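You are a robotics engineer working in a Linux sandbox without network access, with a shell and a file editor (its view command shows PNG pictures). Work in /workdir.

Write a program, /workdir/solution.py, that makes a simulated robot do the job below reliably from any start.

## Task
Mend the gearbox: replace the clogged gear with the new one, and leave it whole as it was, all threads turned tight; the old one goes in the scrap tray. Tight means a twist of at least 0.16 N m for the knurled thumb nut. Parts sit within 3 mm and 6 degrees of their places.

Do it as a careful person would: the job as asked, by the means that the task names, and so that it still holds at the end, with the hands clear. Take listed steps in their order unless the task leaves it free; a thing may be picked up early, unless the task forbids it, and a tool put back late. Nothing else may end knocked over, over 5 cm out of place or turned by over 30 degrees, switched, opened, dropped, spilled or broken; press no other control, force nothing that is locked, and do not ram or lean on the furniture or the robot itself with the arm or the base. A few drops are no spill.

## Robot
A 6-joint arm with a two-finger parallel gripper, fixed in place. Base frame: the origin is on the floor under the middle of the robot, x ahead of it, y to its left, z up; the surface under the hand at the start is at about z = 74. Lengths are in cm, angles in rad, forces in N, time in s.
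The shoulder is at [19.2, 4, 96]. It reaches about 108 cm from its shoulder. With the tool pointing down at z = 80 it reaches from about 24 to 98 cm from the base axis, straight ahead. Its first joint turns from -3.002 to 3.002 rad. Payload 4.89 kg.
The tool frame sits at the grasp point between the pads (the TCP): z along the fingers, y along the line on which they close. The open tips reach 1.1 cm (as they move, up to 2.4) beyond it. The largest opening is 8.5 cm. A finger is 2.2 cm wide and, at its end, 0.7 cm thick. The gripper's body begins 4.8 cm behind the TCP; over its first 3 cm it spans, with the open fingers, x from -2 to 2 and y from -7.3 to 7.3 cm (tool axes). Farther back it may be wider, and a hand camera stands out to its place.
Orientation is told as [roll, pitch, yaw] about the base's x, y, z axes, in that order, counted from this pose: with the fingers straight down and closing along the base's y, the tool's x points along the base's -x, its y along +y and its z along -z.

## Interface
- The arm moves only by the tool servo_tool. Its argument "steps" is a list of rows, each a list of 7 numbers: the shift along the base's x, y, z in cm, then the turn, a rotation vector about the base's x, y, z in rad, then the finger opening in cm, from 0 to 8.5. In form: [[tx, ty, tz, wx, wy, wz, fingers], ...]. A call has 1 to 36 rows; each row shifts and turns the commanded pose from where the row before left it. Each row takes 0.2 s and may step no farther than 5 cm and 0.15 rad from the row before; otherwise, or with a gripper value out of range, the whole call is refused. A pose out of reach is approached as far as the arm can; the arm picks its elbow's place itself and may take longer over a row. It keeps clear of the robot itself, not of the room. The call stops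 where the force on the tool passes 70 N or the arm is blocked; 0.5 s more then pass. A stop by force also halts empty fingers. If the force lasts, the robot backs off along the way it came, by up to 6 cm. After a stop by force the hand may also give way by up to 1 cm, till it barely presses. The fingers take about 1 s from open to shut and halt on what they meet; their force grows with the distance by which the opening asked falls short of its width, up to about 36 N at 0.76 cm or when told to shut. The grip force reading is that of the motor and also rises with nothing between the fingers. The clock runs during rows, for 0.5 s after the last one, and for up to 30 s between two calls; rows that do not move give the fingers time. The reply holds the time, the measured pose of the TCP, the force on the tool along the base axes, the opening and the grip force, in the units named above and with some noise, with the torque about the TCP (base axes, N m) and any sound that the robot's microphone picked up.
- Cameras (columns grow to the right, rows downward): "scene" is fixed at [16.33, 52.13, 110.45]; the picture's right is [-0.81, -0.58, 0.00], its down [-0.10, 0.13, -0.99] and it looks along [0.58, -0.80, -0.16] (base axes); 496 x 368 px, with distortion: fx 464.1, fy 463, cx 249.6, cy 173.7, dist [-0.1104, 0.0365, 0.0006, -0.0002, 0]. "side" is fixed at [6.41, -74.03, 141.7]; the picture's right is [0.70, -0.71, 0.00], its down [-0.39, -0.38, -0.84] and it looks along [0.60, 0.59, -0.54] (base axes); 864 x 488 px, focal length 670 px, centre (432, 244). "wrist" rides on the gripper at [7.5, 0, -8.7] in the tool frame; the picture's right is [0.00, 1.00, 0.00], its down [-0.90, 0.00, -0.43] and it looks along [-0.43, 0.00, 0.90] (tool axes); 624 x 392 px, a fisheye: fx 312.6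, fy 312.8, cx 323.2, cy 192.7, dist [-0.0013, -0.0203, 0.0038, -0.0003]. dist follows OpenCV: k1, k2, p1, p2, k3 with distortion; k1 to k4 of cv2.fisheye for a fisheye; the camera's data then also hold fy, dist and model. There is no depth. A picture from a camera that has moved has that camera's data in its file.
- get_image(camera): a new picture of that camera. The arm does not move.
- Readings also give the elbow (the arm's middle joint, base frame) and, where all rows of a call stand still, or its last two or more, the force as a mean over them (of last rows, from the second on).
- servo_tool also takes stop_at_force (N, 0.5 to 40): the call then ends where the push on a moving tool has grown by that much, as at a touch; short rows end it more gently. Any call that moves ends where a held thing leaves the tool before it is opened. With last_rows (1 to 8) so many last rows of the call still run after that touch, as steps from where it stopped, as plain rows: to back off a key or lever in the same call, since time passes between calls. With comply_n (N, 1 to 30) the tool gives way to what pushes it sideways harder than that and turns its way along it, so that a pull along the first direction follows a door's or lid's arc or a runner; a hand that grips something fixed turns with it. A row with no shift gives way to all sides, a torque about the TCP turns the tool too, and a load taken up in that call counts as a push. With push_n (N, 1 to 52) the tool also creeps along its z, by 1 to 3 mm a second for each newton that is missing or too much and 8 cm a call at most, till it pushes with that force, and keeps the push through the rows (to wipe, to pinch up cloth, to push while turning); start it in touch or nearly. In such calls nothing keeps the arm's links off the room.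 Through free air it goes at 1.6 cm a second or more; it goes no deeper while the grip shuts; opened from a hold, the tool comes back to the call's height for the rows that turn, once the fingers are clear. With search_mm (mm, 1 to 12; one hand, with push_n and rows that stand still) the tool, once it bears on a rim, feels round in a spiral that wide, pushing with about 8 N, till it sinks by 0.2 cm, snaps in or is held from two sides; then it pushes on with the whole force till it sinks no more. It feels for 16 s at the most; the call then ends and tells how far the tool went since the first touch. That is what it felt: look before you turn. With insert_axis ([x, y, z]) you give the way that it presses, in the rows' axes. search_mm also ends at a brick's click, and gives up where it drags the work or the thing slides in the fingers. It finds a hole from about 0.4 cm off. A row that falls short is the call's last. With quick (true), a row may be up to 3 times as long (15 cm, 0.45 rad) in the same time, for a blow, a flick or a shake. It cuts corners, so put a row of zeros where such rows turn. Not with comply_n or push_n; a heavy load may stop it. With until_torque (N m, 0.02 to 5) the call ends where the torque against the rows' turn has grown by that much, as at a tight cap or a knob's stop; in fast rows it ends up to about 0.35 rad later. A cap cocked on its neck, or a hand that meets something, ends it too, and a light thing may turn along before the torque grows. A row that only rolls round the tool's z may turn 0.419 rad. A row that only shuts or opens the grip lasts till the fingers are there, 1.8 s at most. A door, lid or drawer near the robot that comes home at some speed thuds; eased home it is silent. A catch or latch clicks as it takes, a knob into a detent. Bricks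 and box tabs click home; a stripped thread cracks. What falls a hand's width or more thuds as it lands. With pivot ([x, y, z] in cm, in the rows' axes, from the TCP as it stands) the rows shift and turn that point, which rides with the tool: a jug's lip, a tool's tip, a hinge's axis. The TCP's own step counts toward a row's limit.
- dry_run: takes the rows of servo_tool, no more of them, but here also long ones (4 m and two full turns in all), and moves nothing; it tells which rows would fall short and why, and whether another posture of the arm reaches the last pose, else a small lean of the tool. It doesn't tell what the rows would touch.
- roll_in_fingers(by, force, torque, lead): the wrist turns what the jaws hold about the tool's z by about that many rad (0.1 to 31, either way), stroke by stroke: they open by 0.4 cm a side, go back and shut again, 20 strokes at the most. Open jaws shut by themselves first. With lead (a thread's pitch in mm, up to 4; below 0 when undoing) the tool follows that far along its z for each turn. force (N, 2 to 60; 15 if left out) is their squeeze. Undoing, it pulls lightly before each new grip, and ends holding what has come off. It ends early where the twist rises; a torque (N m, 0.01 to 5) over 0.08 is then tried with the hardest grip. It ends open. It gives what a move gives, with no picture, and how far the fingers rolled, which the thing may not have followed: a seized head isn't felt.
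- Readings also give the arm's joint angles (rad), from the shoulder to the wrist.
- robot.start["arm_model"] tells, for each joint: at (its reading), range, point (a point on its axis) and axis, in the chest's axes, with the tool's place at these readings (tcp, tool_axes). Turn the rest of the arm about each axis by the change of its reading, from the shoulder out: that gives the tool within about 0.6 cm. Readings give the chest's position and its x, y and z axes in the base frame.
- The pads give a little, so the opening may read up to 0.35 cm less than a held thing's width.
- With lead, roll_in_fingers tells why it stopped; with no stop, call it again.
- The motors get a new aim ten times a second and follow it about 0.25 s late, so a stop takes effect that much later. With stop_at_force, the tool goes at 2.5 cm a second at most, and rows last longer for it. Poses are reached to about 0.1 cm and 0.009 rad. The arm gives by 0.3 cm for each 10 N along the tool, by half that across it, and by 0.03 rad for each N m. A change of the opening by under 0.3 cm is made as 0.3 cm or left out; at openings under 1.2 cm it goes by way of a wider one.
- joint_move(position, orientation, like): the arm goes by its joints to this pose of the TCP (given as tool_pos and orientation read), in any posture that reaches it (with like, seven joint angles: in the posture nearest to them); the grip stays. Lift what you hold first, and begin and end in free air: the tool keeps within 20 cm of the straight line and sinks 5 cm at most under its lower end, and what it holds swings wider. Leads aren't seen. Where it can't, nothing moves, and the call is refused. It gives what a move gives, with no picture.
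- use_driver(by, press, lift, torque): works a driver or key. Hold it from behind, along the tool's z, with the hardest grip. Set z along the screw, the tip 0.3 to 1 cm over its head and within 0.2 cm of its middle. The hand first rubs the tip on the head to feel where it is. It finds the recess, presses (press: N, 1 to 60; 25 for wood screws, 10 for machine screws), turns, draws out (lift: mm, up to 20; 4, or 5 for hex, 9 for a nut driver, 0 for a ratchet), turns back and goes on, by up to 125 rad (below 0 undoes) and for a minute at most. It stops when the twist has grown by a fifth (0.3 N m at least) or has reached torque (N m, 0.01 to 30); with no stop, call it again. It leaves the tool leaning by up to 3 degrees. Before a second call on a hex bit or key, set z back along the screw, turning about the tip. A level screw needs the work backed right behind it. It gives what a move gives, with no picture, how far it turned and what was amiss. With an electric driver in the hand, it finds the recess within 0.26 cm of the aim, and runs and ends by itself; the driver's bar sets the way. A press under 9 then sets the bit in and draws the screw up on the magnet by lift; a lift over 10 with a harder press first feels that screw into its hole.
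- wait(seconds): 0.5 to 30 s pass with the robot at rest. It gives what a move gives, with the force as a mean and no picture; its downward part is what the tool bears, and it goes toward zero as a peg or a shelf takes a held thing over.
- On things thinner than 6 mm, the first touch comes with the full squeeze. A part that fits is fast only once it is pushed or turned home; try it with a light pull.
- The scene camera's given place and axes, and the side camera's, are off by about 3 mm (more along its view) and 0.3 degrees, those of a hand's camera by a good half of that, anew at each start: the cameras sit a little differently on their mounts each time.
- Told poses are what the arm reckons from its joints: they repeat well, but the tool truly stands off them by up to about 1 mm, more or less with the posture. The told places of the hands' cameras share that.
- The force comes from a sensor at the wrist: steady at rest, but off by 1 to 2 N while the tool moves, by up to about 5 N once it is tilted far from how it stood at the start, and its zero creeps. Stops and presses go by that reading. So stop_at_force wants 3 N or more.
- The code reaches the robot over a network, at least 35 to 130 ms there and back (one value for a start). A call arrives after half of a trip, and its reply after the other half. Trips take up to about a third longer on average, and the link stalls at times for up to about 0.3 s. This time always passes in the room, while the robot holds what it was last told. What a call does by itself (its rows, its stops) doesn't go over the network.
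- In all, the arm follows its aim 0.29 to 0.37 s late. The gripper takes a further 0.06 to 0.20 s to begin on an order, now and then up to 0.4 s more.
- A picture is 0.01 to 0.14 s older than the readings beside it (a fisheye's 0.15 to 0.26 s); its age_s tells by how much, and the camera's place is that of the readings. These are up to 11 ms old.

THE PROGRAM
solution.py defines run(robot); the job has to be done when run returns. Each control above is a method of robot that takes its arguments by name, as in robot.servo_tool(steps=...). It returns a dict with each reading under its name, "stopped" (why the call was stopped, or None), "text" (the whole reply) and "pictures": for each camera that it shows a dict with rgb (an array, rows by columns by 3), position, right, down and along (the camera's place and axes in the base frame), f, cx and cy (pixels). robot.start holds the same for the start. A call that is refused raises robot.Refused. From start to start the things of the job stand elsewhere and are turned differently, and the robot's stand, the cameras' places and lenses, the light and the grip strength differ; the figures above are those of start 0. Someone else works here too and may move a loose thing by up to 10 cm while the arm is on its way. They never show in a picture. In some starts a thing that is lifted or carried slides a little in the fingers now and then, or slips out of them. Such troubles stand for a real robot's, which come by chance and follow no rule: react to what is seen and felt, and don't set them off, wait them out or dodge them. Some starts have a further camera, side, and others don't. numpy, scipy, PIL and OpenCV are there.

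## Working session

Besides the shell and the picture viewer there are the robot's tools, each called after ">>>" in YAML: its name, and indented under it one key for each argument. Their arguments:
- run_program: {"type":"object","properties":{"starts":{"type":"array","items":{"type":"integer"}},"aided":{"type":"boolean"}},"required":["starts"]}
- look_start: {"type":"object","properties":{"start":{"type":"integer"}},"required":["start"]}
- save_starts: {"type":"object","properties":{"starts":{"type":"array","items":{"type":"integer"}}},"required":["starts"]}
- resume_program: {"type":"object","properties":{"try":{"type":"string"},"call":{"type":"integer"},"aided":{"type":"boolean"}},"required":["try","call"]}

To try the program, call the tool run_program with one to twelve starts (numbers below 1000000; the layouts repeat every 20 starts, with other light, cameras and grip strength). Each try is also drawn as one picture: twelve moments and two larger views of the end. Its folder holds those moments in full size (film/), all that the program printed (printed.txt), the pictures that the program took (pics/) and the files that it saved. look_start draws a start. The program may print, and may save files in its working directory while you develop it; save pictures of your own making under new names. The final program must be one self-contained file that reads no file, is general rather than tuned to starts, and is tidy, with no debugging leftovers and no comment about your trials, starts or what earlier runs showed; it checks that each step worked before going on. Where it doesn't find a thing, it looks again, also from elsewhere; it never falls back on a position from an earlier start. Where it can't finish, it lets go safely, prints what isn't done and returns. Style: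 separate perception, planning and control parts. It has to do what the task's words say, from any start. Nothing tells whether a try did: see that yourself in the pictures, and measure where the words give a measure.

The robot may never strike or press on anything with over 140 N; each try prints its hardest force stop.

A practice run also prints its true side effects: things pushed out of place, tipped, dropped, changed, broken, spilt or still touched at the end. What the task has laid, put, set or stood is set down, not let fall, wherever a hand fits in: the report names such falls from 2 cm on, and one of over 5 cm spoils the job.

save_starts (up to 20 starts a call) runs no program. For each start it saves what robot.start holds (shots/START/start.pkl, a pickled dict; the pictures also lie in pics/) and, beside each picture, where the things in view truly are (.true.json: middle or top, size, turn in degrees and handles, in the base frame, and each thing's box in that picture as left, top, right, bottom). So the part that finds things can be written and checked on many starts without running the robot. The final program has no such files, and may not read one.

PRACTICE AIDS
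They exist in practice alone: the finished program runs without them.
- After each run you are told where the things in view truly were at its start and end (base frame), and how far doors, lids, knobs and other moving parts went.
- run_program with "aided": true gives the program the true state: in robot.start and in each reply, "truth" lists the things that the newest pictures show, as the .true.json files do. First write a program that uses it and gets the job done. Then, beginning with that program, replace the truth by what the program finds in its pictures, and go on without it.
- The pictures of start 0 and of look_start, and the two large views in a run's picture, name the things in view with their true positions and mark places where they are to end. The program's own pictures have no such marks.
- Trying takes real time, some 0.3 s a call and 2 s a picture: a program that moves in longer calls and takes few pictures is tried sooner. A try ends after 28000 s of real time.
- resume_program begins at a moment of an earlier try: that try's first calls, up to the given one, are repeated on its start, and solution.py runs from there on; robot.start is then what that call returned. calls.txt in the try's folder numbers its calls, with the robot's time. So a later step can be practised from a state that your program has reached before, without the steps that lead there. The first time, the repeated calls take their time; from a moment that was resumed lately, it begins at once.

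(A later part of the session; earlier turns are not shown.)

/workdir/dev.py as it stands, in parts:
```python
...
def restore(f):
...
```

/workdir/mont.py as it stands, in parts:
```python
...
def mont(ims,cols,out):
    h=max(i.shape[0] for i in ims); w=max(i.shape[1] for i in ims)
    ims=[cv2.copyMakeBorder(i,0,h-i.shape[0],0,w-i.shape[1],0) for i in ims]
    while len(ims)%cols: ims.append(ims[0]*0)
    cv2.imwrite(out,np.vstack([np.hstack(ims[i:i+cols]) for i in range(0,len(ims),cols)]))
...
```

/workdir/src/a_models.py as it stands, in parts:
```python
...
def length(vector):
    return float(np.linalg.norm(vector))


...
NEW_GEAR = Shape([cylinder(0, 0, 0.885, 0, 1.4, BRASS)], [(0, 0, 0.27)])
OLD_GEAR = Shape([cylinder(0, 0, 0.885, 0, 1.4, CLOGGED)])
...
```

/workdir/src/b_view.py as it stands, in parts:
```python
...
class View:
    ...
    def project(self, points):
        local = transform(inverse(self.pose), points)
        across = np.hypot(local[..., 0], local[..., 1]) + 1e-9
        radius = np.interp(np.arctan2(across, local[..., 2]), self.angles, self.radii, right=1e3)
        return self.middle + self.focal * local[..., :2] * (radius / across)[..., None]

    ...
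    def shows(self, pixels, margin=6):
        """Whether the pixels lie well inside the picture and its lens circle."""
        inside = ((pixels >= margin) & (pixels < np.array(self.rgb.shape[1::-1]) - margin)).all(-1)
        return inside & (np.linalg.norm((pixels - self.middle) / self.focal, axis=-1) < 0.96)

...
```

```bash
cd /workdir && cat src/c_plan.py src/d_arm.py
```

```text
# ======================================================================================
# Planning
# ======================================================================================

class Part:
    """A thing of the job and what is known of where it is."""

    def __init__(self, name, kind, seat=None, mounted=False):
        self.name, self.kind, self.mounted = name, kind, mounted
        self.seat = None if seat is None else pose_of(seat)
        self.pose = None        # where it lies loose, if that is known
        self.placed = None      # where the hand has set it down
        self.last_place = None  # where to begin looking for it

    def at(self, pose):
        return Body(self.kind.shape, pose)

    def lies_as_placed(self, pose):
        """Whether a measured pose agrees with the one, known more exactly, in which it was set down."""
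        return (self.placed is not None and length((pose - self.placed)[:3, 3]) < 0.17
                and length(turn_between(self.placed, pose)) < 0.02)


class Scene:
    """The table, the gearbox and the parts, as far as they are known."""

    def __init__(self):
        self.level = NOMINAL_TABLE
        self.frame = None
        self.stack = [Part(name, kind, seat, mounted=True) for name, kind, seat in STACK]
        self.new_gear = Part("new gear", NEW_GEAR_KIND, STACK[0][2])
        self.tray = Part("scrap tray", TRAY_KIND)
        self.parts = [*self.stack, self.new_gear, self.tray]
        self.held, self.grasp = None, None
        self.map = TableMap()

    def seat_of(self, part):
        return self.frame @ part.seat

    def gearbox_shape(self, without=None):
        return assembly(tuple(part for part in self.parts if part.mounted and part is not without))

    def bodies(self, without=None):
        """Everything of known place but the part named."""
        gearbox = [] if self.frame is None else [Body(self.gearbox_shape(without), self.frame)]
        return gearbox + [part.at(part.pose) for part in self.parts
                          if part.pose is not None and part is not without]


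@lru_cache(maxsize=None)
def assembly(parts):
    return joined([Body(FRAME, np.eye(4))] + [part.at(part.seat) for part in parts])


def upright_tool(position, heading=0.0):
    return level_pose(*position, heading) @ FINGERS_DOWN


def heading_of(tool):
    """The hand's yaw, taken from the line on which the fingers close."""
    return np.arctan2(-tool[0, 1], tool[1, 1])


def bearing_of(tool):
    """About where the arm's first joint stands for this pose of the tool."""
    x, y = tool[0, 3] - FIRST_AXIS_X, tool[1, 3]
    return np.arctan2(y, x) - np.arcsin(min(1, ARM_OFFSET / np.hypot(x, y)))


def wrist_allows(tool):
    return abs(wrap(bearing_of(tool) - heading_of(tool))) < 2.8


def gap_between(first, second):
    """The least distance of two bodies; below zero where they overlap."""
    gap = np.inf
    for probe, solid in ((first, second), (second, first)):
        points = transform(inverse(solid.pose) @ probe.pose, probe.shape.skeleton[::3])
        points = points[(np.abs(points - solid.shape.centre) < solid.shape.size / 2 + 4).all(1)]
        gap = min(gap, solid.shape.distances(points).min(initial=4.0))
    return gap


def hand_bottom(tool, opening):
    """The height of the hand's lowest point."""
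    return min(bottom_of(Body(shape, tool)) for shape in (hand_shape(opening), WRIST))


def way_is_clear(tool, opening, obstacles, margin):
    """Whether the hand can sink straight down to this pose with a margin to the obstacles."""
    return all(gap_between(Body(shape, raised(tool, height)), obstacle) >= margin
               for height in (0, 2, 4, 7) for obstacle in obstacles
               for shape in (hand_shape(opening), WRIST))


def awkwardness(scene, tool, preferred=0.0):
    """Grows with the hand's turn from the preferred heading and its reach over unknown things."""
    outskirts = transform(tool, [(x, y, -6) for x in (-2, 2, 6, 10) for y in (-8, -4, 0, 4, 8)])
    return abs(wrap(heading_of(tool) - preferred)) + 2 * scene.map.covered_share(outskirts)


def plan_look(scene, spot, heights, opening=OPEN):
    """The lowest pose from which the camera sees the spot between the fingers."""
    for height in heights:
        poses = [upright_tool((*spot[:2], scene.level + height), heading)
                 for heading in np.arange(-6, 7) * 0.26]
        for tool in sorted(poses, key=lambda pose: awkwardness(scene, pose)):
            if way_is_clear(tool, opening, scene.bodies(), 1.0):
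                return tool
    return upright_tool((*spot[:2], scene.level + TRAVEL_HEIGHT))


# tool: the hand's pose. grip: the part's pose in the tool frame. width: the part's width
# between the pads. opening: of the fingers on their way to it and from it.
Grasp = namedtuple("Grasp", "tool grip width opening")


def grasp_of(pose, tool, width, slack=1.1):
    return Grasp(tool, inverse(tool) @ pose, width, round(width + slack, 2))


def usual_grasp(kind, pose, yaw, slack=1.1):
    """The grasp from above on an upright part, turned against it by this yaw."""
    hold = kind.holds[0]
    return grasp_of(pose, pose @ upright_tool((*hold.point[:2], kind.height), yaw), hold.width, slack)


def first_clear(scene, part, grasps):
    """The first of the grasps that the hand can reach; roomy ones go before tight ones."""
    obstacles = scene.bodies(without=part)
    for margin in (0.7, 0.25, 0.03):
        for grasp in grasps:
            if wrist_allows(grasp.tool) and way_is_clear(grasp.tool, grasp.opening, obstacles, margin):
                return grasp
    return None


def plan_upright_grasp(scene, part):
    count = 32 if part.kind.holds[0].axis is None else 2
    grasps = [(usual_grasp(part.kind, part.pose, 2 * np.pi * step / count, slack),
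               2.0 * (slack < 1) + 1.5 * (count == 2) * step)
              for step in range(count) for slack in (1.1, 0.5)]
    grasps.sort(key=lambda entry: awkwardness(scene, entry[0].tool) + entry[1])
    return first_clear(scene, part, [grasp for grasp, _ in grasps])


def seated_tool(scene, part, grip):
    """The hand's pose at which the part, so gripped, sits in its seat."""
    symmetry, preferred = part.kind.symmetry, yaw_of(scene.frame) + part.kind.seat_yaw
    tools = [scene.seat_of(part) @ level_pose(0, 0, 0, 2 * np.pi * step / symmetry) @ inverse(grip)
             for step in range(symmetry)]
    return min(tools, key=lambda tool: abs(wrap(heading_of(tool) - preferred)))


def plan_parking(scene, part, grip, opening, attitude):
    """The hand's pose at which the part stands, in this attitude, on a free spot of the table."""
    cells, obstacles = scene.map.cells.reshape(-1, 2), scene.bodies(without=part)
    offset = cells - scene.frame[:2, 3]
    cost = np.linalg.norm(offset, axis=1) + 2 * np.maximum(offset[:, 0] + 3, 0)
    in_reach = (np.linalg.norm(cells, axis=1) > 38) & (np.linalg.norm(offset, axis=1) > 15)
    for spare in (4.5, 3.0, 1.5):
        room = length(part.kind.shape.size[:2]) / 2 + spare
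        spots = np.flatnonzero(in_reach & (scene.map.room().ravel() > room + 1.0))
        for obstacle in obstacles:
            points = np.c_[cells[spots], np.full(len(spots), scene.level + 0.7)]
            spots = spots[obstacle.shape.distances(transform(inverse(obstacle.pose), points)).min(1) > room]
        for index in spots[np.argsort(cost[spots])][:900:3]:
            tool = resting(part.at(attitude), (*cells[index], scene.level)) @ inverse(grip)
            if way_is_clear(tool, opening, obstacles, 1.0):
                return tool
    return None


def spiral(radii):
    """Sideways offsets to try in turn: none, then rings of these radii."""
    yield np.zeros(3)
    for radius in radii:
        count = int(np.ceil(2 * np.pi * radius / 0.19))
        for angle in 2 * np.pi * np.arange(count) / count:
            yield radius * np.array([np.cos(angle), np.sin(angle), 0])


def viewpoints(level, centre):
    """Poses from which to look for something near the centre: from over it, then from around it."""
    yield upright_tool((*centre[:2], level + 20))
    for height, radius in ((22, 11), (32, 22)):
        for angle in np.arange(5) * 2 * np.pi / 5:
            x, y = centre[:2] + radius * np.array([np.cos(angle + 1), np.sin(angle + 1)])
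            yield upright_tool((min(max(x, 40), max(centre[0], 70) + 4), y, level + height))


# ======================================================================================
# Control
# ======================================================================================

class Setback(Exception):
    """A step went wrong, but another attempt may succeed."""


class Dropped(Setback):
    """The part has left the fingers."""


class Failure(Exception):
    """The job can't go on."""


class Arm:
    """Moves the hand to poses. The robot takes steps, so this keeps count of its aim."""

    ROLL_LIMIT = 2.85

    def __init__(self, robot):
        self.robot, self.reading = robot, robot.start
        self.aim, self.opening = self.pose, OPEN
        self.held_width = None

    @property
    def pose(self):
        turn = Rotation.from_euler("xyz", self.reading["orientation"]).as_rotvec()
        return pose_of(self.reading["tool_pos"], turn) @ FINGERS_DOWN

    @property
    def height(self):
        return self.reading["tool_pos"][2]

    @property
    def roll(self):
        return self.reading["joint angles"][-1]

    @property
    def width(self):
        return self.reading["gripper_width"]

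    @property
    def twist(self):
        """The torque with which a thread resists being tightened."""
        return self.reading["ft_torque"][2]

    def rows_along(self, poses):
        return [[float(value) for value in (*(end - start)[:3, 3], *turn_between(start, end), self.opening)]
                for start, end in zip([self.aim, *poses], poses)]

    def follow(self, poses, **stops):
        """Runs through the poses, one a row, and tells whether something stopped the hand."""
        for first in range(0, len(poses), 36):
            batch = poses[first:first + 36]
            self.reading = self.robot.servo_tool(steps=self.rows_along(batch), **stops)
            self.aim = batch[-1]
            stopped = bool(self.reading["stopped"])
            if stopped:
                self.settle_aim()
            if self.held_width and (self.width < self.held_width - 0.6 or self.reports_loss()):
                self.held_width = None
                raise Dropped("it slipped out of the fingers")
            if stopped:
                return True
        return False

    def reports_loss(self):
        return "left the tool" in (self.reading["stopped"] or "")

    def settle_aim(self):
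        """After a touch the aim is where the hand stands, at least in height."""
        self.aim = raised(self.aim, self.height - self.aim[2, 3])
        if length((self.pose - self.aim)[:3, 3]) > 0.2 or length(turn_between(self.aim, self.pose)) > 0.03:
            self.aim = self.pose

    def path_to(self, target, step):
        """Poses on the straight way to the target; the wrist turns the way that its range allows."""
        start = self.aim
        swing = wrap(heading_of(target) - heading_of(start))
        roll = self.roll + bearing_of(target) - bearing_of(start) - swing
        swing += 2 * np.pi * np.round(roll / (2 * np.pi))
        lean = turn_between(turned(start, swing * UP), target)
        shift = (target - start)[:3, 3]
        count = int(1.3 * max(length(shift) / step, (abs(swing) + length(lean)) / 0.14)) + 1
        shares = np.arange(1, count + 1) / count
        shares -= 0.28 * np.sin(2 * np.pi * shares) / (2 * np.pi)
        return [shifted(turned(turned(turned(start, swing * UP), share * lean), (share - 1) * swing * UP),
                        share * shift) for share in shares]

    def move(self, target, step=3.0):
        """A move through free air that ends at rest."""
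        if self.follow(self.path_to(target, step) + [target] * 2):
            raise Setback(f"the hand was stopped on its way ({self.reading['stopped']})")
        # The hand lands a little off its aim at random, so only a share of the miss is believed.
        miss = (self.pose - self.aim)[:3, 3]
        share = 0.3 if length(miss) < 0.25 else 1.0
        self.aim = shifted(turned(self.aim, share * turn_between(self.aim, self.pose)), share * miss)
        if length(miss) > 1.0:
            raise Setback("the arm fell short of its goal")

    def feel(self, height, force, step=0.15):
        """Moves straight up or down to a height and tells whether it met that force on the way."""
        way = height - self.aim[2, 3]
        count = int(abs(way) / step) + 1
        return self.follow([raised(self.aim, way * (row + 1) / count) for row in range(count)],
                           stop_at_force=force)

    def spin(self, angle, shift=0 * UP, **stops):
        """Turns the hand about the vertical and tells whether a torque stopped it."""
        count = int(abs(angle) / 0.4) + 1
        stopped = self.follow([shifted(turned(self.aim, share * angle * UP), share * shift)
                               for share in np.arange(1, count + 1) / count], **stops)
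        if stopped:
            self.aim = self.pose
        return stopped

    def open(self, opening):
        self.opening, self.held_width = opening, None
        self.follow([self.aim])
        self.settle_aim()

    def grip(self, width):
        """Shuts the fingers on something of about this width."""
        self.opening = 0.0
        self.follow([self.aim])
        if self.reading["gripper_force"] < 10 or self.width > width + 0.25:
            self.follow([self.aim] * 4)
        if not -0.4 < self.width - width < 0.25:
            raise Setback(f"the fingers shut to {self.width} cm instead of {width} cm")
        self.held_width = self.width

    def can_reach(self, target):
        reply = self.robot.dry_run(steps=self.rows_along(self.path_to(target, 10)))
        return "short" not in reply["text"]

    def picture(self):
        return self.robot.get_image(camera="wrist")["pictures"]["wrist"]
```

```bash
cd /workdir && cat src/e_job.py
```

```text
class Lookout:
    """Takes the hand camera to where it sees things, and enters them in the scene."""

    def __init__(self, arm, scene):
        self.arm, self.scene, self.mount = arm, scene, Mount()
        self.survey = []

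    def travel(self, target):
        """Up, across and down to a pose, clear of the gearbox."""
        arm, safe = self.arm, self.scene.level + TRAVEL_HEIGHT
        if length((target - arm.aim)[:2, 3]) > 1.5 or length(turn_between(arm.aim, target)) > 0.3:
            if arm.aim[2, 3] < safe - 0.3:
                arm.move(raised(arm.aim, safe - arm.aim[2, 3]))
            if target[2, 3] < safe - 0.3:
                arm.move(raised(target, safe - target[2, 3]))
        arm.move(target)

    def look(self, tool=None):
        """A view from this pose, or else from where the hand is."""
        arm, scene = self.arm, self.scene
        if tool is not None:
            self.travel(tool)
        hand = Body(hand_shape(round(arm.width, 1)), arm.pose)
        carried = [scene.held.at(arm.pose @ scene.grasp.grip)] if scene.held else []
        view = View(arm.picture(), self.mount, hand, carried)
        scene.map.update(view, scene.level, scene.bodies())
        return view

    def find_gearbox(self):
        """Looks over the table until the gearbox shows, then measures it from all round."""
        scene, shape = self.scene, self.scene.gearbox_shape()
        overviews = [upright_tool((x, y, scene.level + 36)) for x in (58, 75) for y in (-15, 20, -50)]
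        for tool in [None, *overviews]:
            view = self.look(tool)
            seen = search(view, shape, GREEN, attitudes([0], 1), scene.level, [], view.eye, 70)
            if seen and seen.edges > 0.75 and self.measure_gearbox(Body(shape, seen.pose)):
                return
        raise Failure("the gearbox wasn't found")

    def measure_gearbox(self, body):
        """Fits the gearbox, and the camera's mount with it, to views from several sides."""
        scene, views = self.scene, []
        for back, height, heading in ((0, 34, 0), (0, 18, -1.6), (2, 18, 1.6), (0, 18, 0)):
            offset = transform(level_pose(0, 0, 0, heading), (-back, 0, height))
            views.append(self.look(upright_tool(body.pose[:3, 3] + offset, heading)))
            body = body._replace(pose=fit_pose(views, body, [], (0.7, 0.7, 0.7, 1e-4, 1e-4, 0.05),
                                               reaches=(8, 5, 3, 2), learn=len(views) > 1))
            if edge_support(views[-1], body, []) < 0.7:
                return False
            scene.frame, scene.level = body.pose, body.pose[2, 3]
        self.survey = views
        return True

    def adopt_level(self, level):
        """Brings the camera's mount into line with the height at which the table was felt."""
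        scene = self.scene
        body = Body(scene.gearbox_shape(), raised(scene.frame, level - scene.level))
        scene.frame = fit_pose(self.survey, body, [], (0.3, 0.3, 0.01, 1e-4, 1e-4, 0.02), learn=True)
        scene.level = scene.frame[2, 3]

    def on_seat(self, view, part, rises):
        """The best sighting of a part on its studs or shaft, about one of these heights over its seat."""
        seat, others = self.scene.seat_of(part), self.scene.bodies(without=part)
        return max((sighting(view, part.at(raised(seat, rise)), others, spread=ON_STUDS) for rise in rises),
                   key=lambda seen: seen.edges)

    def in_fingers(self):
        """A sighting of the held part, with its pose in the tool frame."""
        view = self.look()
        (expected,), view.carried = view.carried, ()
        tool = view.hand.pose
        seen = sighting(view, expected, self.scene.bodies(), spread=IN_FINGERS, axes=tool[:3, :3])
        return seen._replace(pose=inverse(tool) @ seen.pose)

    def spot(self, view, part, near, radius):
        """The best sighting of a loose part on the table in this view, or None."""
        kind = part.kind
        return search(view, kind.shape, kind.paint, attitudes(kind.leans, kind.symmetry),
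                      self.scene.level, self.scene.bodies(without=part), near, radius)

    def confirm(self, part):
        """Looks closely at where the part should be; it may turn out to lie near by."""
        scene = self.scene
        heights = (TRAVEL_HEIGHT,) if part is scene.tray else (7, 10, 13)
        for _ in range(4):
            middle = middle_of(part.at(part.pose))
            view = self.look(plan_look(scene, middle, heights, self.arm.opening))
            seen = sighting(view, part.at(part.pose), scene.bodies(without=part))
            if seen.edges < 0.85 or not convincing(seen):
                rival = self.spot(view, part, middle, 14)
                if rival and (not convincing(seen) or rival.edges > seen.edges + 0.08):
                    seen = rival
            if not convincing(seen):
                break
            part.pose = part.placed if part.lies_as_placed(seen.pose) else seen.pose
            if length(middle_of(part.at(seen.pose)) - middle) < 1.2:
                return True
        part.pose = None
        return False

    def locate(self, part):
        """Finds a loose part, first where it should be and then all round that place."""
        scene = self.scene
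        if part.pose is not None:
            part.last_place = part.pose[:3, 3]
            if self.confirm(part):
                return
        for tool in viewpoints(scene.level, part.last_place):
            seen = self.spot(self.look(tool), part, part.last_place, 45)
            if seen:
                part.pose = seen.pose
                if self.confirm(part):
                    return
        raise Failure(f"the {part.name} wasn't found")


class Job:
    """The steps of the repair."""

    ATTEMPTS, STROKE_RISE, TIGHT = 6, 0.09, 0.22

    def __init__(self, robot):
        self.arm, self.scene = Arm(robot), Scene()
        self.lookout = Lookout(self.arm, self.scene)
        self.travel = self.lookout.travel
        old_gear, *others = self.scene.stack
        self.steps = ([("find the things", self.survey, None)]
                      + [(f"take off the {part.name}", self.remove, part) for part in others[::-1]]
                      + [("scrap the clogged gear", self.scrap, old_gear)]
                      + [(f"fit the {part.name}", self.fit, part) for part in [self.scene.new_gear, *others]])

    def do(self):
        while self.steps:
            title, action, part = self.steps[0]
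            self.persist(title, action, part)
            self.steps.pop(0)
        self.withdraw()

    def persist(self, title, action, part):
        for _ in range(self.ATTEMPTS):
            try:
                return action(part)
            except Dropped as trouble:
                print(f"{title}: {trouble}")
                self.note_drop()
            except Setback as trouble:
                print(f"{title}: {trouble}")
                if self.scene.held is None:
                    self.arm.open(min(OPEN, self.arm.width + 1.1))
        raise Failure(f"no success in {self.ATTEMPTS} attempts")

    def note_drop(self):
        part = self.scene.held
        part.mounted, part.pose, part.last_place = False, None, self.arm.pose[:3, 3]
        self.let_go()

    def withdraw(self):
        self.travel(raised(self.arm.aim, max(0, self.scene.level + 28 - self.arm.height)))

    # ---- finding the things

    def survey(self, _):
        scene, lookout = self.scene, self.lookout
        lookout.find_gearbox()
        for part in (scene.tray, scene.new_gear):
            part.last_place = scene.frame[:3, 3]
            for view in lookout.survey[::-1]:
                seen = part.pose is None and lookout.spot(view, part, part.last_place, 45)
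                if seen:
                    part.pose = seen.pose
        lookout.adopt_level(self.feel_table())
        for part in (scene.tray, scene.new_gear):
            if part.pose is None:
                lookout.locate(part)

    def feel_table(self):
        """Touches a bare spot with the fingertips and returns the table's height."""
        arm, scene, opening = self.arm, self.scene, 2.4
        nut = scene.stack[-1]
        tool = plan_parking(scene, nut, usual_grasp(nut.kind, np.eye(4), 0).grip, opening, np.eye(4))
        if tool is None:
            raise Failure("there is no free spot on the table")
        touch = scene.level + tip_reach(opening)
        arm.opening = opening
        self.travel(raised(tool, touch + 1.0 - tool[2, 3]))
        if not arm.feel(touch - 1.0, 3, step=0.08):
            raise Setback("the table wasn't felt")
        level = arm.height - tip_reach(opening)
        arm.move(raised(arm.aim, 2))
        return level

    # ---- taking and setting down

    def close_on(self, part, grasp):
        """Brings the open fingers down round a part and grips it."""
        arm, scene, tool = self.arm, self.scene, grasp.tool
        above = raised(tool, max(2.5, min(5.0, arm.height - tool[2, 3])))
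        if part.mounted:
            above = raised(tool, scene.level + TRAVEL_HEIGHT - 1 - tool[2, 3])
        arm.opening = grasp.opening
        self.travel(above)
        if abs(arm.width - grasp.opening) > 0.35:
            arm.follow([arm.aim] * 5)
        if arm.feel(tool[2, 3], 6, step=0.4) and arm.height > tool[2, 3] + 0.25:
            raise Setback("the fingers met something on their way down")
        arm.grip(grasp.width)
        # The fingers centre the part along the line on which they close, but not across it.
        miss = (arm.pose - tool)[:3, 3] @ tool[:3, 0]
        scene.held, scene.grasp = part, grasp._replace(grip=shifted(grasp.grip, (-miss, 0, 0)))

    def put_back(self, reason):
        self.arm.feel(self.scene.grasp.tool[2, 3], 4)
        self.let_go()
        raise Setback(reason)

    def lift(self, height):
        """Draws the held part straight up, off whatever it sits on."""
        if self.arm.feel(height, 15, step=0.4):
            self.put_back("it didn't come free")

    def let_go(self):
        self.scene.held = None
        self.arm.open(self.scene.grasp.opening)

    def separate(self, part):
        """Lifts a mounted part a little and checks that those under it stay where they are."""
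        scene, rise = self.scene, 1.1
        self.lift(self.arm.aim[2, 3] + rise)
        part.mounted = False
        view = self.lookout.look()
        for under in [other for other in scene.parts if other.mounted][-2:]:
            seen = self.lookout.on_seat(view, under, (0, rise))
            if convincing(seen) and (seen.pose - scene.seat_of(under))[2, 3] > 0.6 * rise:
                part.mounted = True
                self.put_back(f"the {under.name} came up with it")

    def take_off(self, part):
        scene, kind = self.scene, part.kind
        self.close_on(part, usual_grasp(kind, scene.seat_of(part), kind.seat_yaw))
        if kind is NUT_KIND:
            self.unscrew()
        else:
            self.separate(part)
        part.mounted = True
        self.lift(scene.level + kind.entry + kind.height + 0.6)
        part.mounted = False

    def pick_up(self, part):
        self.arm.opening = OPEN
        self.lookout.locate(part)
        if tilt_of(part.pose) > 0.2:
            raise Failure(f"the {part.name} isn't upright")
        grasp = plan_upright_grasp(self.scene, part)
        if grasp is None:
            raise Failure(f"the fingers can't get at the {part.name}")
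        self.close_on(part, grasp)
        self.lift(self.arm.height + 1.0)
        part.pose = None

    def set_down(self, tool):
        """Lowers the held part till it is felt to stand, near this pose of the hand, and lets go."""
        arm, part = self.arm, self.scene.held
        self.travel(raised(tool, 1.4))
        if not arm.feel(tool[2, 3] - 1.0, 3.5):
            raise Setback("nothing was felt under it")
        part.pose = part.placed = shifted(tool, (*(arm.pose - tool)[:2, 3], 0)) @ self.scene.grasp.grip
        self.let_go()

    def park(self):
        """Stands the held part on a free spot of the table."""
        part, grasp = self.scene.held, self.scene.grasp
        attitude = level_pose(0, 0, 0, yaw_of(grasp.tool @ grasp.grip) - heading_of(grasp.tool))
        tool = plan_parking(self.scene, part, grasp.grip, grasp.opening, attitude)
        if tool is None:
            raise Failure("there is no free spot on the table")
        self.set_down(tool)

    def remove(self, part):
        if part.mounted:
            self.take_off(part)
        if self.scene.held:
            self.park()
        self.arm.opening = OPEN
        self.lookout.locate(part)

    def scrap(self, part):
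        scene = self.scene
        if part.mounted:
            self.take_off(part)
        elif not scene.held:
            self.pick_up(part)
        self.lookout.locate(scene.tray)
        grasp, heading = scene.grasp, wrap(yaw_of(scene.tray.pose), np.pi)
        pose = turned(grasp.tool @ grasp.grip, (heading - heading_of(grasp.tool)) * UP)
        pose = resting(part.at(pose), transform(scene.tray.pose, (0, 0, TRAY_FLOOR)))
        self.set_down(pose @ inverse(grasp.grip))
        self.lookout.locate(scene.tray)
        if np.abs(transform(inverse(scene.tray.pose), middle_of(part.at(part.pose)))[:2]).max() > 3.7:
            raise Setback("it isn't in the tray")

    # ---- building up

    def check_grip(self):
        part, grip = self.scene.held, self.scene.grasp.grip
        seen = self.lookout.in_fingers()
        slide = length(middle_of(part.at(seen.pose)) - middle_of(part.at(grip)))
        if not convincing(seen) or slide > 0.25 or length(turn_between(grip, seen.pose)) > 0.06:
            raise Setback("it has shifted in the fingers")

    def press_home(self, tool):
        """Slides the held part down to its seat and tells whether it got there."""
        arm, part, home = self.arm, self.scene.held, tool[2, 3]
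        entry = home + part.kind.entry - part.seat[2, 3]
        twists = [0.05, -0.1, 0.15, -0.125, 0.05] if part.kind is WHEEL_KIND else [0, 0]
        for attempt, twist in enumerate(twists + [None]):
            if not arm.feel(home - 0.6, 4 + min(2 * attempt, 6) * (twist == 0)):
                return False
            if arm.height < home + 0.22:
                return True
            if arm.height > entry - 0.45 or twist is None:
                return False
            if twist:
                arm.move(turned(raised(arm.aim, 0.35), twist * UP))
        return False

    def fit(self, part):
        arm, scene, kind = self.arm, self.scene, part.kind
        if not part.mounted:
            if scene.held:
                self.park()
            self.pick_up(part)
            tool = seated_tool(scene, part, scene.grasp.grip)
            clear = kind.entry - part.seat[2, 3] + 0.5
            self.travel(raised(tool, clear + 0.7))
            self.check_grip()
            for offset in spiral((0.15, 0.3)):
                arm.move(shifted(raised(tool, clear), offset))
                if (self.start_thread if kind is NUT_KIND else self.press_home)(shifted(tool, offset)):
                    break
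                arm.feel(tool[2, 3] + clear, 15, step=0.4)
            else:
                raise Setback("it didn't go on")
            part.mounted = True
        elif kind is NUT_KIND:
            self.close_on(part, usual_grasp(kind, scene.seat_of(part), 0))
        if kind is NUT_KIND:
            self.tighten()
        self.let_go()
        self.check_seat(part)

    def check_seat(self, part):
        arm, scene = self.arm, self.scene
        arm.move(raised(arm.aim, scene.level + TRAVEL_HEIGHT - arm.aim[2, 3]))
        self.lookout.on_seat(self.lookout.look(), part, (0, 0.7))

    # ---- the threads

    def regrip(self, roll, height):
        """Takes the nut anew, with the wrist at this roll and the hand at this height."""
        arm, part = self.arm, self.scene.held
        self.let_go()
        arm.spin(arm.roll - roll, np.array([*self.scene.seat_of(part)[:2, 3], height]) - arm.aim[:3, 3])
        arm.grip(self.scene.grasp.width)
        self.scene.held = part

    def follows_pull(self):
        """Pulls lightly at the nut and tells whether it came along."""
        arm = self.arm
        arm.settle_aim()
        before = arm.height
        arm.follow([raised(arm.aim, 0.15), raised(arm.aim, 0.3), raised(arm.aim, 0.3)])
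        if arm.height > before + 0.15:
            return True
        arm.follow([raised(arm.aim, -0.3)])
        return False

    def unscrew(self):
        arm, seated = self.arm, self.scene.grasp.tool[2, 3]
        for stroke in range(14):
            self.regrip(arm.ROLL_LIMIT, seated + self.STROKE_RISE * min(stroke, 6))
            arm.spin(arm.roll + arm.ROLL_LIMIT, self.STROKE_RISE * UP)
            if self.follows_pull():
                return
        self.let_go()
        raise Setback("the nut doesn't come off")

    def start_thread(self, tool):
        """Sets the nut on its stud, gives it a turn and tells whether the thread has taken."""
        arm = self.arm
        arm.spin(arm.roll + arm.ROLL_LIMIT)
        if not arm.feel(tool[2, 3] - 0.2, 4, step=0.1) or arm.height > tool[2, 3] + 1.2:
            return False
        arm.follow([raised(arm.aim, -0.12)])
        arm.spin(arm.roll - arm.ROLL_LIMIT, -self.STROKE_RISE * UP)
        return not self.follows_pull()

    def tighten(self):
        arm = self.arm
        seated = self.scene.seat_of(self.scene.held)[2, 3] + NUT_KIND.height
        for stroke in range(1, 14):
            self.regrip(-arm.ROLL_LIMIT, seated + self.STROKE_RISE * max(6 - stroke, 0))
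            stopped = arm.spin(arm.roll - arm.ROLL_LIMIT, -self.STROKE_RISE * UP, until_torque=0.12)
            if stopped and self.draw_tight():
                return
        self.let_go()
        raise Setback("the nut doesn't get tight")

    def draw_tight(self):
        """Turns the nut on in small steps and tells whether its twist has become high enough."""
        arm, twists = self.arm, []
        while arm.roll < arm.ROLL_LIMIT and len(twists) < 10:
            arm.spin(-0.15)
            twists.append(arm.twist)
            if len(twists) >= 2 and min(twists[-2:]) >= self.TIGHT:
                return True
            if len(twists) >= 5 and max(twists) < 0.11:
                return False
        return len(twists) == 10 and np.mean(twists[-5:]) > 0.17

    def give_up(self, reason):
        """Sets down what the hand holds, lifts the hand clear and tells what is left to do."""
        try:
            if self.scene.held and not self.scene.held.mounted:
                self.park()
            self.arm.open(min(OPEN, self.arm.width + 1.1))
            self.withdraw()
        except (Setback, Failure, self.arm.robot.Refused) as trouble:
            print(f"The hand couldn't be cleared: {trouble}.")
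        print(f"Stopped: {reason}. Not done: {', '.join(title for title, _, _ in self.steps)}.")


def run(robot):
    job = Job(robot)
    try:
        job.do()
        print("The gearbox is mended.")
    except (Setback, Failure, robot.Refused) as reason:
        job.give_up(reason)
```

```bash
cd /workdir && cat shim.py resume.py ed.py dev.py; nproc; free -g
```

```text
# ---- dev shim
import pickle, functools, time as _time, traceback
np.set_printoptions(precision=3,suppress=True,linewidth=170)
_J={}
def _d(T): return f'{T[:3,3]} yaw {yaw_of(T):.3f} tilt {tilt_of(T):.3f}'
def _t(): return f"[{_J['job'].arm.reading['time']:.1f}]"
def _truth(name):
    key={'large gear':'reduction','fan bracket':'fan','first thumb nut':'nut','second thumb nut':'nut'}.get(name,name)
    return [(t.get('centre',t.get('top')),t.get('yaw'),t.get('tilt')) for t in _J.get('truth',[]) if key in t['name']]
def _wrap(cls,name,after=None,before=None):
    f=getattr(cls,name)
    @functools.wraps(f)
    def g(self,*a,**k):
        if before: before(self,*a,**k)
        r=f(self,*a,**k)
        if after: after(self,r,*a,**k)
        return r
    setattr(cls,name,g)
def _state(j):
    s=j.scene
    return dict(time=j.arm.reading['time'],width=j.arm.width,tool=j.arm.pose,aim=j.arm.aim,opening=j.arm.opening,held_width=j.arm.held_width,mount=j.lookout.mount.error.copy(),frame=s.frame,level=s.level,truth=_J.get('truth',[]),
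        held=s.held and s.held.name,grasp=s.grasp and tuple(s.grasp),bare=np.packbits(s.map.bare),parts={q.name:{k:v for k,v in vars(q).items() if k not in('kind','name','seat')} for q in s.parts},
        step=j.steps[0][0] if j.steps else 'end',left=len(j.steps),caller=[f.name for f in traceback.extract_stack()[-7:-2]])
def _restore(j,st):
    s=j.scene; j.arm.aim,j.arm.opening,j.arm.held_width=st['aim'],st['opening'],st['held_width']; j.lookout.mount.error=st['mount']; s.frame,s.level=st['frame'],st['level']
    s.map.bare=np.unpackbits(st['bare'])[:s.map.bare.size].reshape(s.map.bare.shape).astype(bool)
    for q in s.parts:
        vars(q).update(st['parts'][q.name])
        if q.name==st['held']: s.held=q
    s.grasp=st['grasp'] and Grasp(*st['grasp']); del j.steps[:len(j.steps)-st['left']]
def _picture(self):
    r=self.robot.get_image(camera='wrist'); _J['truth']=r.get('truth',[]); p=r['pictures']['wrist']; _J['n']=_J.get('n',0)+1
    st=_state(_J['job']); st['time']=r.get('time',st['time'])
    pickle.dump((p,st),open(f"p{_J['n']:03d}.pkl",'wb')); return p
Arm.picture=_picture
def _init(s,r,*a):
    _J.update(job=s)
    if 'RESUME' in globals(): _restore(s,RESUME)
    def logged(title,f):
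        def g(part):
            _J['s']=_J.get('s',0)+1; pickle.dump((None,_state(s)),open(f"s{_J['s']:02d}.pkl",'wb')); print(_t(),f"== s{_J['s']:02d}",title); return f(part)
        return g
    s.steps=[(t,logged(t,f),p) for t,f,p in s.steps][:globals().get('MAX_STEPS',99)]
_wrap(Job,'__init__',after=_init)
_wrap(Lookout,'measure_gearbox',after=lambda s,r,b:print(_t(),'gearbox',r,_d(s.scene.frame) if r else '',s.mount.error))
_wrap(Lookout,'adopt_level',after=lambda s,r,l:print(_t(),'felt',round(l,3),_d(s.scene.frame),s.mount.error))
_sg=sighting
def sighting(view,body,others,**k):
    r=_sg(view,body,others,**k); c=traceback.extract_stack()[-2].name
    if c in('confirm','in_fingers'): print(f"   p{_J['n']} {c}: d {middle_of(Body(body.shape,r.pose))-middle_of(body)} w {turn_between(body.pose,r.pose)} e {r.edges:.2f} c {r.colour:.2f}")
    return r
_wrap(Lookout,'on_seat',after=lambda s,r,v,p,*a:print(f"   p{_J['n']} on_seat {p.name}: d {(r.pose-s.scene.seat_of(p))[:3,3]} w {turn_between(s.scene.seat_of(p),r.pose)} e {r.edges:.2f} c {r.colour:.2f}",_truth(p.name)))
_wrap(Lookout,'spot',after=lambda s,r,v,p,*a:print(f"   p{_J['n']} spot {p.name}:",r and f'{_d(r.pose)} e {r.edges:.2f} c {r.colour:.2f}'))
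_wrap(Lookout,'locate',after=lambda s,r,p,*a:print(_t(),'located',p.name,middle_of(p.at(p.pose)),f'yaw {yaw_of(p.pose):.3f} tilt {tilt_of(p.pose):.2f}',_truth(p.name)))
_wrap(Lookout,'in_fingers',after=lambda s,r:print('   in hand, expected',middle_of(s.scene.held.at(s.arm.pose@s.scene.grasp.grip)),_truth(s.scene.held.name)))
_wrap(Arm,'grip',after=lambda s,r,w:traceback.extract_stack()[-3].name!='regrip' and print(_t(),'grip',s.width,s.reading['gripper_force'],'miss',(s.pose-s.aim)[:3,3]))
_wrap(Arm,'feel',after=lambda s,r,h,f,**k:r and print(_t(),f'  touch({f}) at',s.reading['tool_pos'],'left',round(s.height-h,2),s.reading['contact_force']))
_wrap(Arm,'spin',after=lambda s,r,a,*x,**k:(r or abs(a+.15)<1e-9) and print('   twist',s.twist,'stop' if r else '',round(s.roll,2)))
_wrap(Job,'follows_pull',after=lambda s,r:(r or traceback.extract_stack()[-3].name!='unscrew') and print(_t(),'  pull',r,s.arm.height,s.arm.reading['contact_force']))
_wrap(Job,'note_drop',before=lambda s:print(_t(),'DROP at',s.arm.reading['tool_pos'],s.arm.reading['text'][:300]))
"""python3 resume.py RUN STATE [extra code] -> builds solution.py resuming from that state; prints the call number"""
import sys,pickle,base64,zlib,re,subprocess
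run,name=sys.argv[1:3]
st=pickle.load(open(f'{run}/{name}.pkl','rb'))[1]
calls=[(int(l.split()[0]),float(l.split()[1]),l.split()[3]) for l in open(f'{run}/calls.txt') if re.match(r'\d+ [\d.]+ s',l)]
n=min(calls,key=lambda c:abs(c[1]-st['time']))
open('/tmp/extra.py','w').write(f"import base64,zlib\nRESUME=pickle.loads(zlib.decompress(base64.b64decode({base64.b64encode(zlib.compress(pickle.dumps(st)))!r})))\n"+(sys.argv[3] if len(sys.argv)>3 else '')+'\n')
subprocess.run(['./build.sh','dev','/tmp/extra.py'])
print('state time',st['time'],st['step'],'-> call',n)
def sub(f,a,b):
    f='/workdir/'+(f if '.' in f else {'a':'src/a_models.py','b':'src/b_view.py','c':'src/c_plan.py','d':'src/d_arm.py','e':'src/e_job.py'}[f])
    s=open(f).read(); assert s.count(a)==1,(f,s.count(a),a); open(f,'w').write(s.replace(a,b))
def between(f,a,b,new):
    f='/workdir/'+(f if '.' in f else {'a':'src/a_models.py','b':'src/b_view.py','c':'src/c_plan.py','d':'src/d_arm.py','e':'src/e_job.py'}[f])
    s=open(f).read(); assert s.count(a)==1,(f,s.count(a),a); i=s.index(a); j=s.index(b,i+len(a)) if b else len(s); open(f,'w').write(s[:i]+new+s[j:])
import pickle,glob,os,sys,time
for f in sorted(glob.glob('/workdir/src/[a-c]*.py')): exec(compile(open(f).read(),f,'exec'))
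from mont import mont
np.set_printoptions(precision=3,suppress=True,linewidth=170)
CAM=np.eye(4); CAM[:3]=np.array([[0,1,0],[-.9023,0,-.4311],[-.4311,0,.9023],[7.5,0,-8.7]]).T
def PV(p,mount=None,w=8.5):
    v=View(p,mount or Mount(),None); v.hand=Body(hand_shape(w),v.told@inverse(CAM)); v.raw=np.asarray(p['rgb']); return v
def LV(f,mount=None,w=8.5):
    p,r=pickle.load(open(f,'rb')); v=PV(p,mount,w); v.reading=r; v.name=f; return v
def desc(T): return f'{T[:3,3]} yaw {yaw_of(T):.3f} tilt {tilt_of(T):.3f}'
def overlay(v,bodies,others=(),s=3,box=None,pad=15,size=None):
    im=cv2.resize(v.raw[:,:,::-1].astype(np.uint8),None,fx=s,fy=s,interpolation=cv2.INTER_CUBIC); allp=[]
    for i,b in enumerate(bodies):
        c=visible_contour(v,b,[x for j,x in enumerate(bodies) if j!=i]+list(others))
        allp.append(np.clip(v.project(transform(b.pose,b.shape.skeleton)),0,(623,391)))
        if not len(c.points): continue
        o,w,_=nearest_edges(v,c,2.5)
        for p,oo,ww in zip(c.pixels,o,w):
            cv2.circle(im,tuple(np.round(((p+.5)*s-.5)*4).astype(int)),5,(255,0,255) if abs(oo)<1.3 and ww>.15 else (0,255,255),-1,shift=2)
    if box is None and allp:
        a=np.vstack(allp); box=[*np.maximum(a.min(0)-pad,0).astype(int),*(a.max(0)+pad).astype(int)]
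    if box is not None: im=im[box[1]*s:box[3]*s,box[0]*s:box[2]*s]
    if size:
        sc=size/max(im.shape[:2]); im=cv2.resize(im,None,fx=sc,fy=sc)
    return np.ascontiguousarray(im)
def maskim(v):
    im=np.zeros(v.raw.shape,np.uint8)
    for p,c in [(TABLE,(255,220,200)),(SILVER,(150,150,150)),(BLACK,(60,60,60)),(GREEN,(0,160,0)),(CLOGGED,(40,60,120)),(BRASS,(0,220,220)),(ORANGE,(0,130,255)),(RED,(0,0,255))]: im[v.masks[p]]=c
    return im
def restore(f):
    p,st=pickle.load(open(f,'rb')); s=Scene(); s.frame,s.level=st['frame'],st['level']
    s.map.bare=np.unpackbits(st['bare'])[:s.map.bare.size].reshape(s.map.bare.shape).astype(bool)
    for q in s.parts:
        vars(q).update(st['parts'][q.name])
        if q.name==st['held']: s.held=q
    s.grasp=st['grasp'] and Grasp(*st['grasp']); m=Mount(); m.error=st['mount']; v=None
    if p is not None:
        v=View(p,m,Body(hand_shape(round(st['width'],1)),st['tool']),[s.held.at(st['tool']@s.grasp.grip)] if s.held else []); v.raw=np.asarray(p['rgb'])
    return s,v,st
def mapim(s,k=3):
    im=np.dstack([s.map.bare*200]*3).astype(np.uint8); im=cv2.resize(im,None,fx=k,fy=k,interpolation=cv2.INTER_NEAREST)
    for b in s.bodies():
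        q=((transform(b.pose,b.shape.skeleton)[:,:2]-s.map.cells[0,0])/s.map.CELL*k+k/2).astype(int); im[q[:,0],q[:,1]]=(0,0,255)
    return np.ascontiguousarray(im[::-1,::-1])
2
               total        used        free      shared  buff/cache   available
Mem:               3           0           3           0           0           3
Swap:              0           0           0
```

```bash
cd /workdir && cat mont.py; cat t3.py; ls runs/019_start0 | tr '\n' ' '; echo; grep -n "s10" -A25 runs/019_start0/printed.txt | cut -c1-200 | head -50; grep -n "s09" -A14 runs/019_start3/printed.txt | cut -c1-200 | head -30
```

```text
import sys,pickle,cv2,numpy as np,glob
def load(f):
    d=pickle.load(open(f,'rb')); return d[0] if isinstance(d,tuple) else d
def mont(ims,cols,out):
    h=max(i.shape[0] for i in ims); w=max(i.shape[1] for i in ims)
    ims=[cv2.copyMakeBorder(i,0,h-i.shape[0],0,w-i.shape[1],0) for i in ims]
    while len(ims)%cols: ims.append(ims[0]*0)
    cv2.imwrite(out,np.vstack([np.hstack(ims[i:i+cols]) for i in range(0,len(ims),cols)]))
if __name__=='__main__':
    d=sys.argv[1]; cols=int(sys.argv[2]); sc=float(sys.argv[3]); box=None if sys.argv[4]=='-' else [int(x) for x in sys.argv[4].split(',')]
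    ims=[]
    for n in sys.argv[5:]:
      for f in sorted(glob.glob(f'{d}/**/{n}.pkl',recursive=True)):
        im=load(f)['rgb'][:,:,::-1]
        if box: im=im[box[1]:box[3],box[0]:box[2]]
        im=cv2.resize(im,None,fx=sc,fy=sc,interpolation=cv2.INTER_CUBIC); cv2.putText(im,f.split('/')[-1][:-4],(5,20),0,.7,(0,0,255),2); ims.append(im)
    mont(ims,cols,'v/a.png')
from dev import *
def hsv(v):
    b=v.rgb.mean(2); table=np.median(v.rgb[b>0.6*np.percentile(b,90)],axis=0); r=(v.rgb+4)/(table+4); h=cv2.cvtColor(r,cv2.COLOR_RGB2HSV); h[...,0]=wrap(h[...,0],360); return h
ims=[]
for r in ['019_start0','019_start1','019_start2','019_start3']:
  for name,shape in (('new gear',NEW_GEAR),('clogged gear',OLD_GEAR)):
    k=0
    for f in sorted(glob.glob(f'runs/{r}/p0*.pkl'))[::2]:
        s,v,st=restore(f); T=[t for t in st['truth'] if t['name']==name]
        if not T or T[0]['centre'][2]>76 or length(T[0]['centre']-v.eye)>30: continue
        b=Body(shape,pose_of(np.array(T[0]['centre'])-[0,0,.7])); b=Body(shape,fit_pose([v],b,[],(.2,.2,.01,.001,.001,.01)))
        px=v.pixels_round(transform(b.pose,shape.skeleton)); d,p,o=v.cast(px,[b]); px=px[(o==0)&(p!=BORE)]
        if len(px)<100: continue
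        h=hsv(v)[px[:,1],px[:,0]]; ol=h[h[:,0]>15]
        print(r,f[-8:],name,len(px),'hue',np.percentile(h[:,0],[5,50,95]).round(),'olive share',round(len(ol)/len(h),2),'sat',np.percentile(ol[:,1],[10,50,90]).round(2),'val',np.percentile(ol[:,2],[10,30,50,90]).round(2)); k+=1
        if name=='new gear' and length(T[0]['centre']-v.eye)<22: ims.append(overlay(v,[b],s=8,size=300,pad=6)*0+cv2.resize(v.raw[px[:,1].min()-6:px[:,1].max()+6,px[:,0].min()-6:px[:,0].max()+6,::-1],overlay(v,[b],s=8,size=300,pad=6).shape[1::-1],interpolation=cv2.INTER_CUBIC))
        if k==4: break
s,v,st=restore('runs/019_start1/p025.pkl'); ims.append(cv2.resize(v.raw[140:220,283:363,::-1],(300,300),interpolation=cv2.INTER_CUBIC))
s,v,st=restore('runs/019_start2/p020.pkl'); ims.append(cv2.resize(v.raw[140:220,283:363,::-1],(300,300),interpolation=cv2.INTER_CUBIC))
s,v,st=restore('runs/019_start2/p024.pkl'); ims.append(cv2.resize(v.raw[150:230,283:363,::-1],(300,300),interpolation=cv2.INTER_CUBIC))
mont(ims,4,'v/a.png')
calls.txt film film.png p001.pkl p002.pkl p003.pkl p004.pkl p005.pkl p006.pkl p007.pkl p008.pkl p009.pkl p010.pkl p011.pkl p012.pkl p013.pkl p014.pkl p015.pkl p016.pkl p017.pkl p018.pkl p019.pkl p020.pkl p021.pkl p022.pkl p023.pkl p024.pkl p025.pkl p026.pkl p027.pkl p028.pkl p029.pkl p030.pkl p031.pkl p032.pkl p033.pkl p034.pkl pics printed.txt s01.pkl s02.pkl s03.pkl s04.pkl s05.pkl s06.pkl s07.pkl s08.pkl s09.pkl s10.pkl s11.pkl s12.pkl s13.pkl s14.pkl solution.py 
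72:[420.6] == s10 scrap the clogged gear
73-   p20 spot clogged gear: [ 65.284 -40.733  74.901] yaw 3.131 tilt 1.571 e 0.85 c 0.94
74-   p21 confirm: d [-0.125 -0.157 -0.   ] w [-0.   -0.    0.01] e 0.60 c 0.99
75-   p21 spot clogged gear: [ 74.496 -39.234  74.02 ] yaw -0.000 tilt 0.000 e 0.79 c 0.95
76-   p22 confirm: d [-0.278 -0.306 -0.001] w [-0. -0.  0.] e 0.06 c 0.43
77-   p22 spot clogged gear: None
78-   p23 spot clogged gear: [75.88  -8.084 74.902] yaw -0.029 tilt 1.571 e 0.81 c 0.47
79-   p24 confirm: d [-0.01  -0.095  0.001] w [ 0.   -0.   -0.01] e 0.33 c 0.88
80-   p24 spot clogged gear: None
81-   p25 spot clogged gear: [ 65.495 -52.232  74.901] yaw 1.305 tilt 1.571 e 0.88 c 0.80
82-   p26 confirm: d [-0.304  0.166  0.   ] w [ 0.     0.    -0.209] e 0.14 c 0.00
83-   p26 spot clogged gear: None
84-   p27 spot clogged gear: [ 65.093 -40.918  74.901] yaw 3.121 tilt 1.571 e 0.88 c 0.95
85-   p28 confirm: d [0.003 0.023 0.   ] w [-0.     0.     0.007] e 0.52 c 0.99
86-   p28 spot clogged gear: [ 74.394 -38.467  74.901] yaw -0.136 tilt 1.571 e 0.78 c 0.97
87-   p29 confirm: d [-0.283 -0.357 -0.   ] w [ 0.    -0.     0.068] e 0.43 c 0.63
88-   p29 spot clogged gear: None
89-   p30 spot clogged gear: [75.231 -8.475 74.902] yaw 0.853 tilt 1.571 e 0.83 c 0.70
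90-   p31 confirm: d [0.055 0.097 0.   ] w [0.    0.    0.012] e 0.44 c 0.77
91-   p31 spot clogged gear: None
92-   p32 spot clogged gear: [ 63.927 -30.336  74.019] yaw 0.000 tilt 0.000 e 0.86 c 0.56
93-   p33 confirm: d [-0.063 -0.062 -0.002] w [ 0. -0.  0.] e 0.89 c 0.29
94-   p33 spot clogged gear: None
95-   p34 spot clogged gear: [100.147   5.748  74.901] yaw -0.047 tilt 1.571 e 0.79 c 0.34
96-scrap the clogged gear: the arm fell short of its goal
97-[509.7] == s11 scrap the clogged gear
61:[422.6] == s09 scrap the clogged gear
62-   p17 spot clogged gear: None
63-   p18 spot clogged gear: None
64-   p19 spot clogged gear: None
65-   p20 spot clogged gear: [ 35.337 -40.333  74.841] yaw -2.986 tilt 1.571 e 0.78 c 0.95
66-   p21 confirm: d [ 0.129 -0.094  0.001] w [-0.    -0.     0.187] e 0.54 c 0.98
67-   p21 spot clogged gear: None
68-   p22 spot clogged gear: None
69-   p23 spot clogged gear: None
70-   p24 spot clogged gear: None
71-   p25 spot clogged gear: [ 64.093 -46.52   74.842] yaw 0.025 tilt 1.571 e 0.83 c 0.86
72-   p26 confirm: d [-0.12   0.209  0.   ] w [-0.    -0.    -0.037] e 0.46 c 0.99
73-   p26 spot clogged gear: None
74-   p27 spot clogged gear: None
75-scrap the clogged gear: the arm fell short of its goal
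```

```bash
cd /workdir && cat > t3.py <<'E'
from dev import *
ims=[]
for r in ['019_start0','019_start1','019_start2','019_start3']:
  for name,shape in (('new gear',NEW_GEAR),('clogged gear',OLD_GEAR)):
    found=[]
    for f in sorted(glob.glob(f'runs/{r}/p0*.pkl')):
        s,v,st=restore(f); T=[t for t in st['truth'] if t['name']==name]
        if not T or 'centre' not in T[0]: continue
        c=np.array(T[0]['centre']); d=length(c-v.eye); p=v.project(c)
        if d>30 or not v.shows(p,30): continue
        found.append((d,f,p,T[0],v))
    found.sort(key=lambda x:x[0])
    for d,f,p,T,v in found[:3]:
        h=int(1.8*v.focal[0]/d); x,y=p.astype(int)
        im=cv2.resize(v.raw[max(y-h,0):y+h,max(x-h,0):x+h,::-1],(240,240),interpolation=cv2.INTER_CUBIC); cv2.putText(im,f[9:-4]+f" {T.get('tilt')}",(3,14),0,.45,(0,0,255),1); ims.append(im)
mont(ims,6,'v/a.png')
E
python3 t3.py
```

```text
(no output)
```

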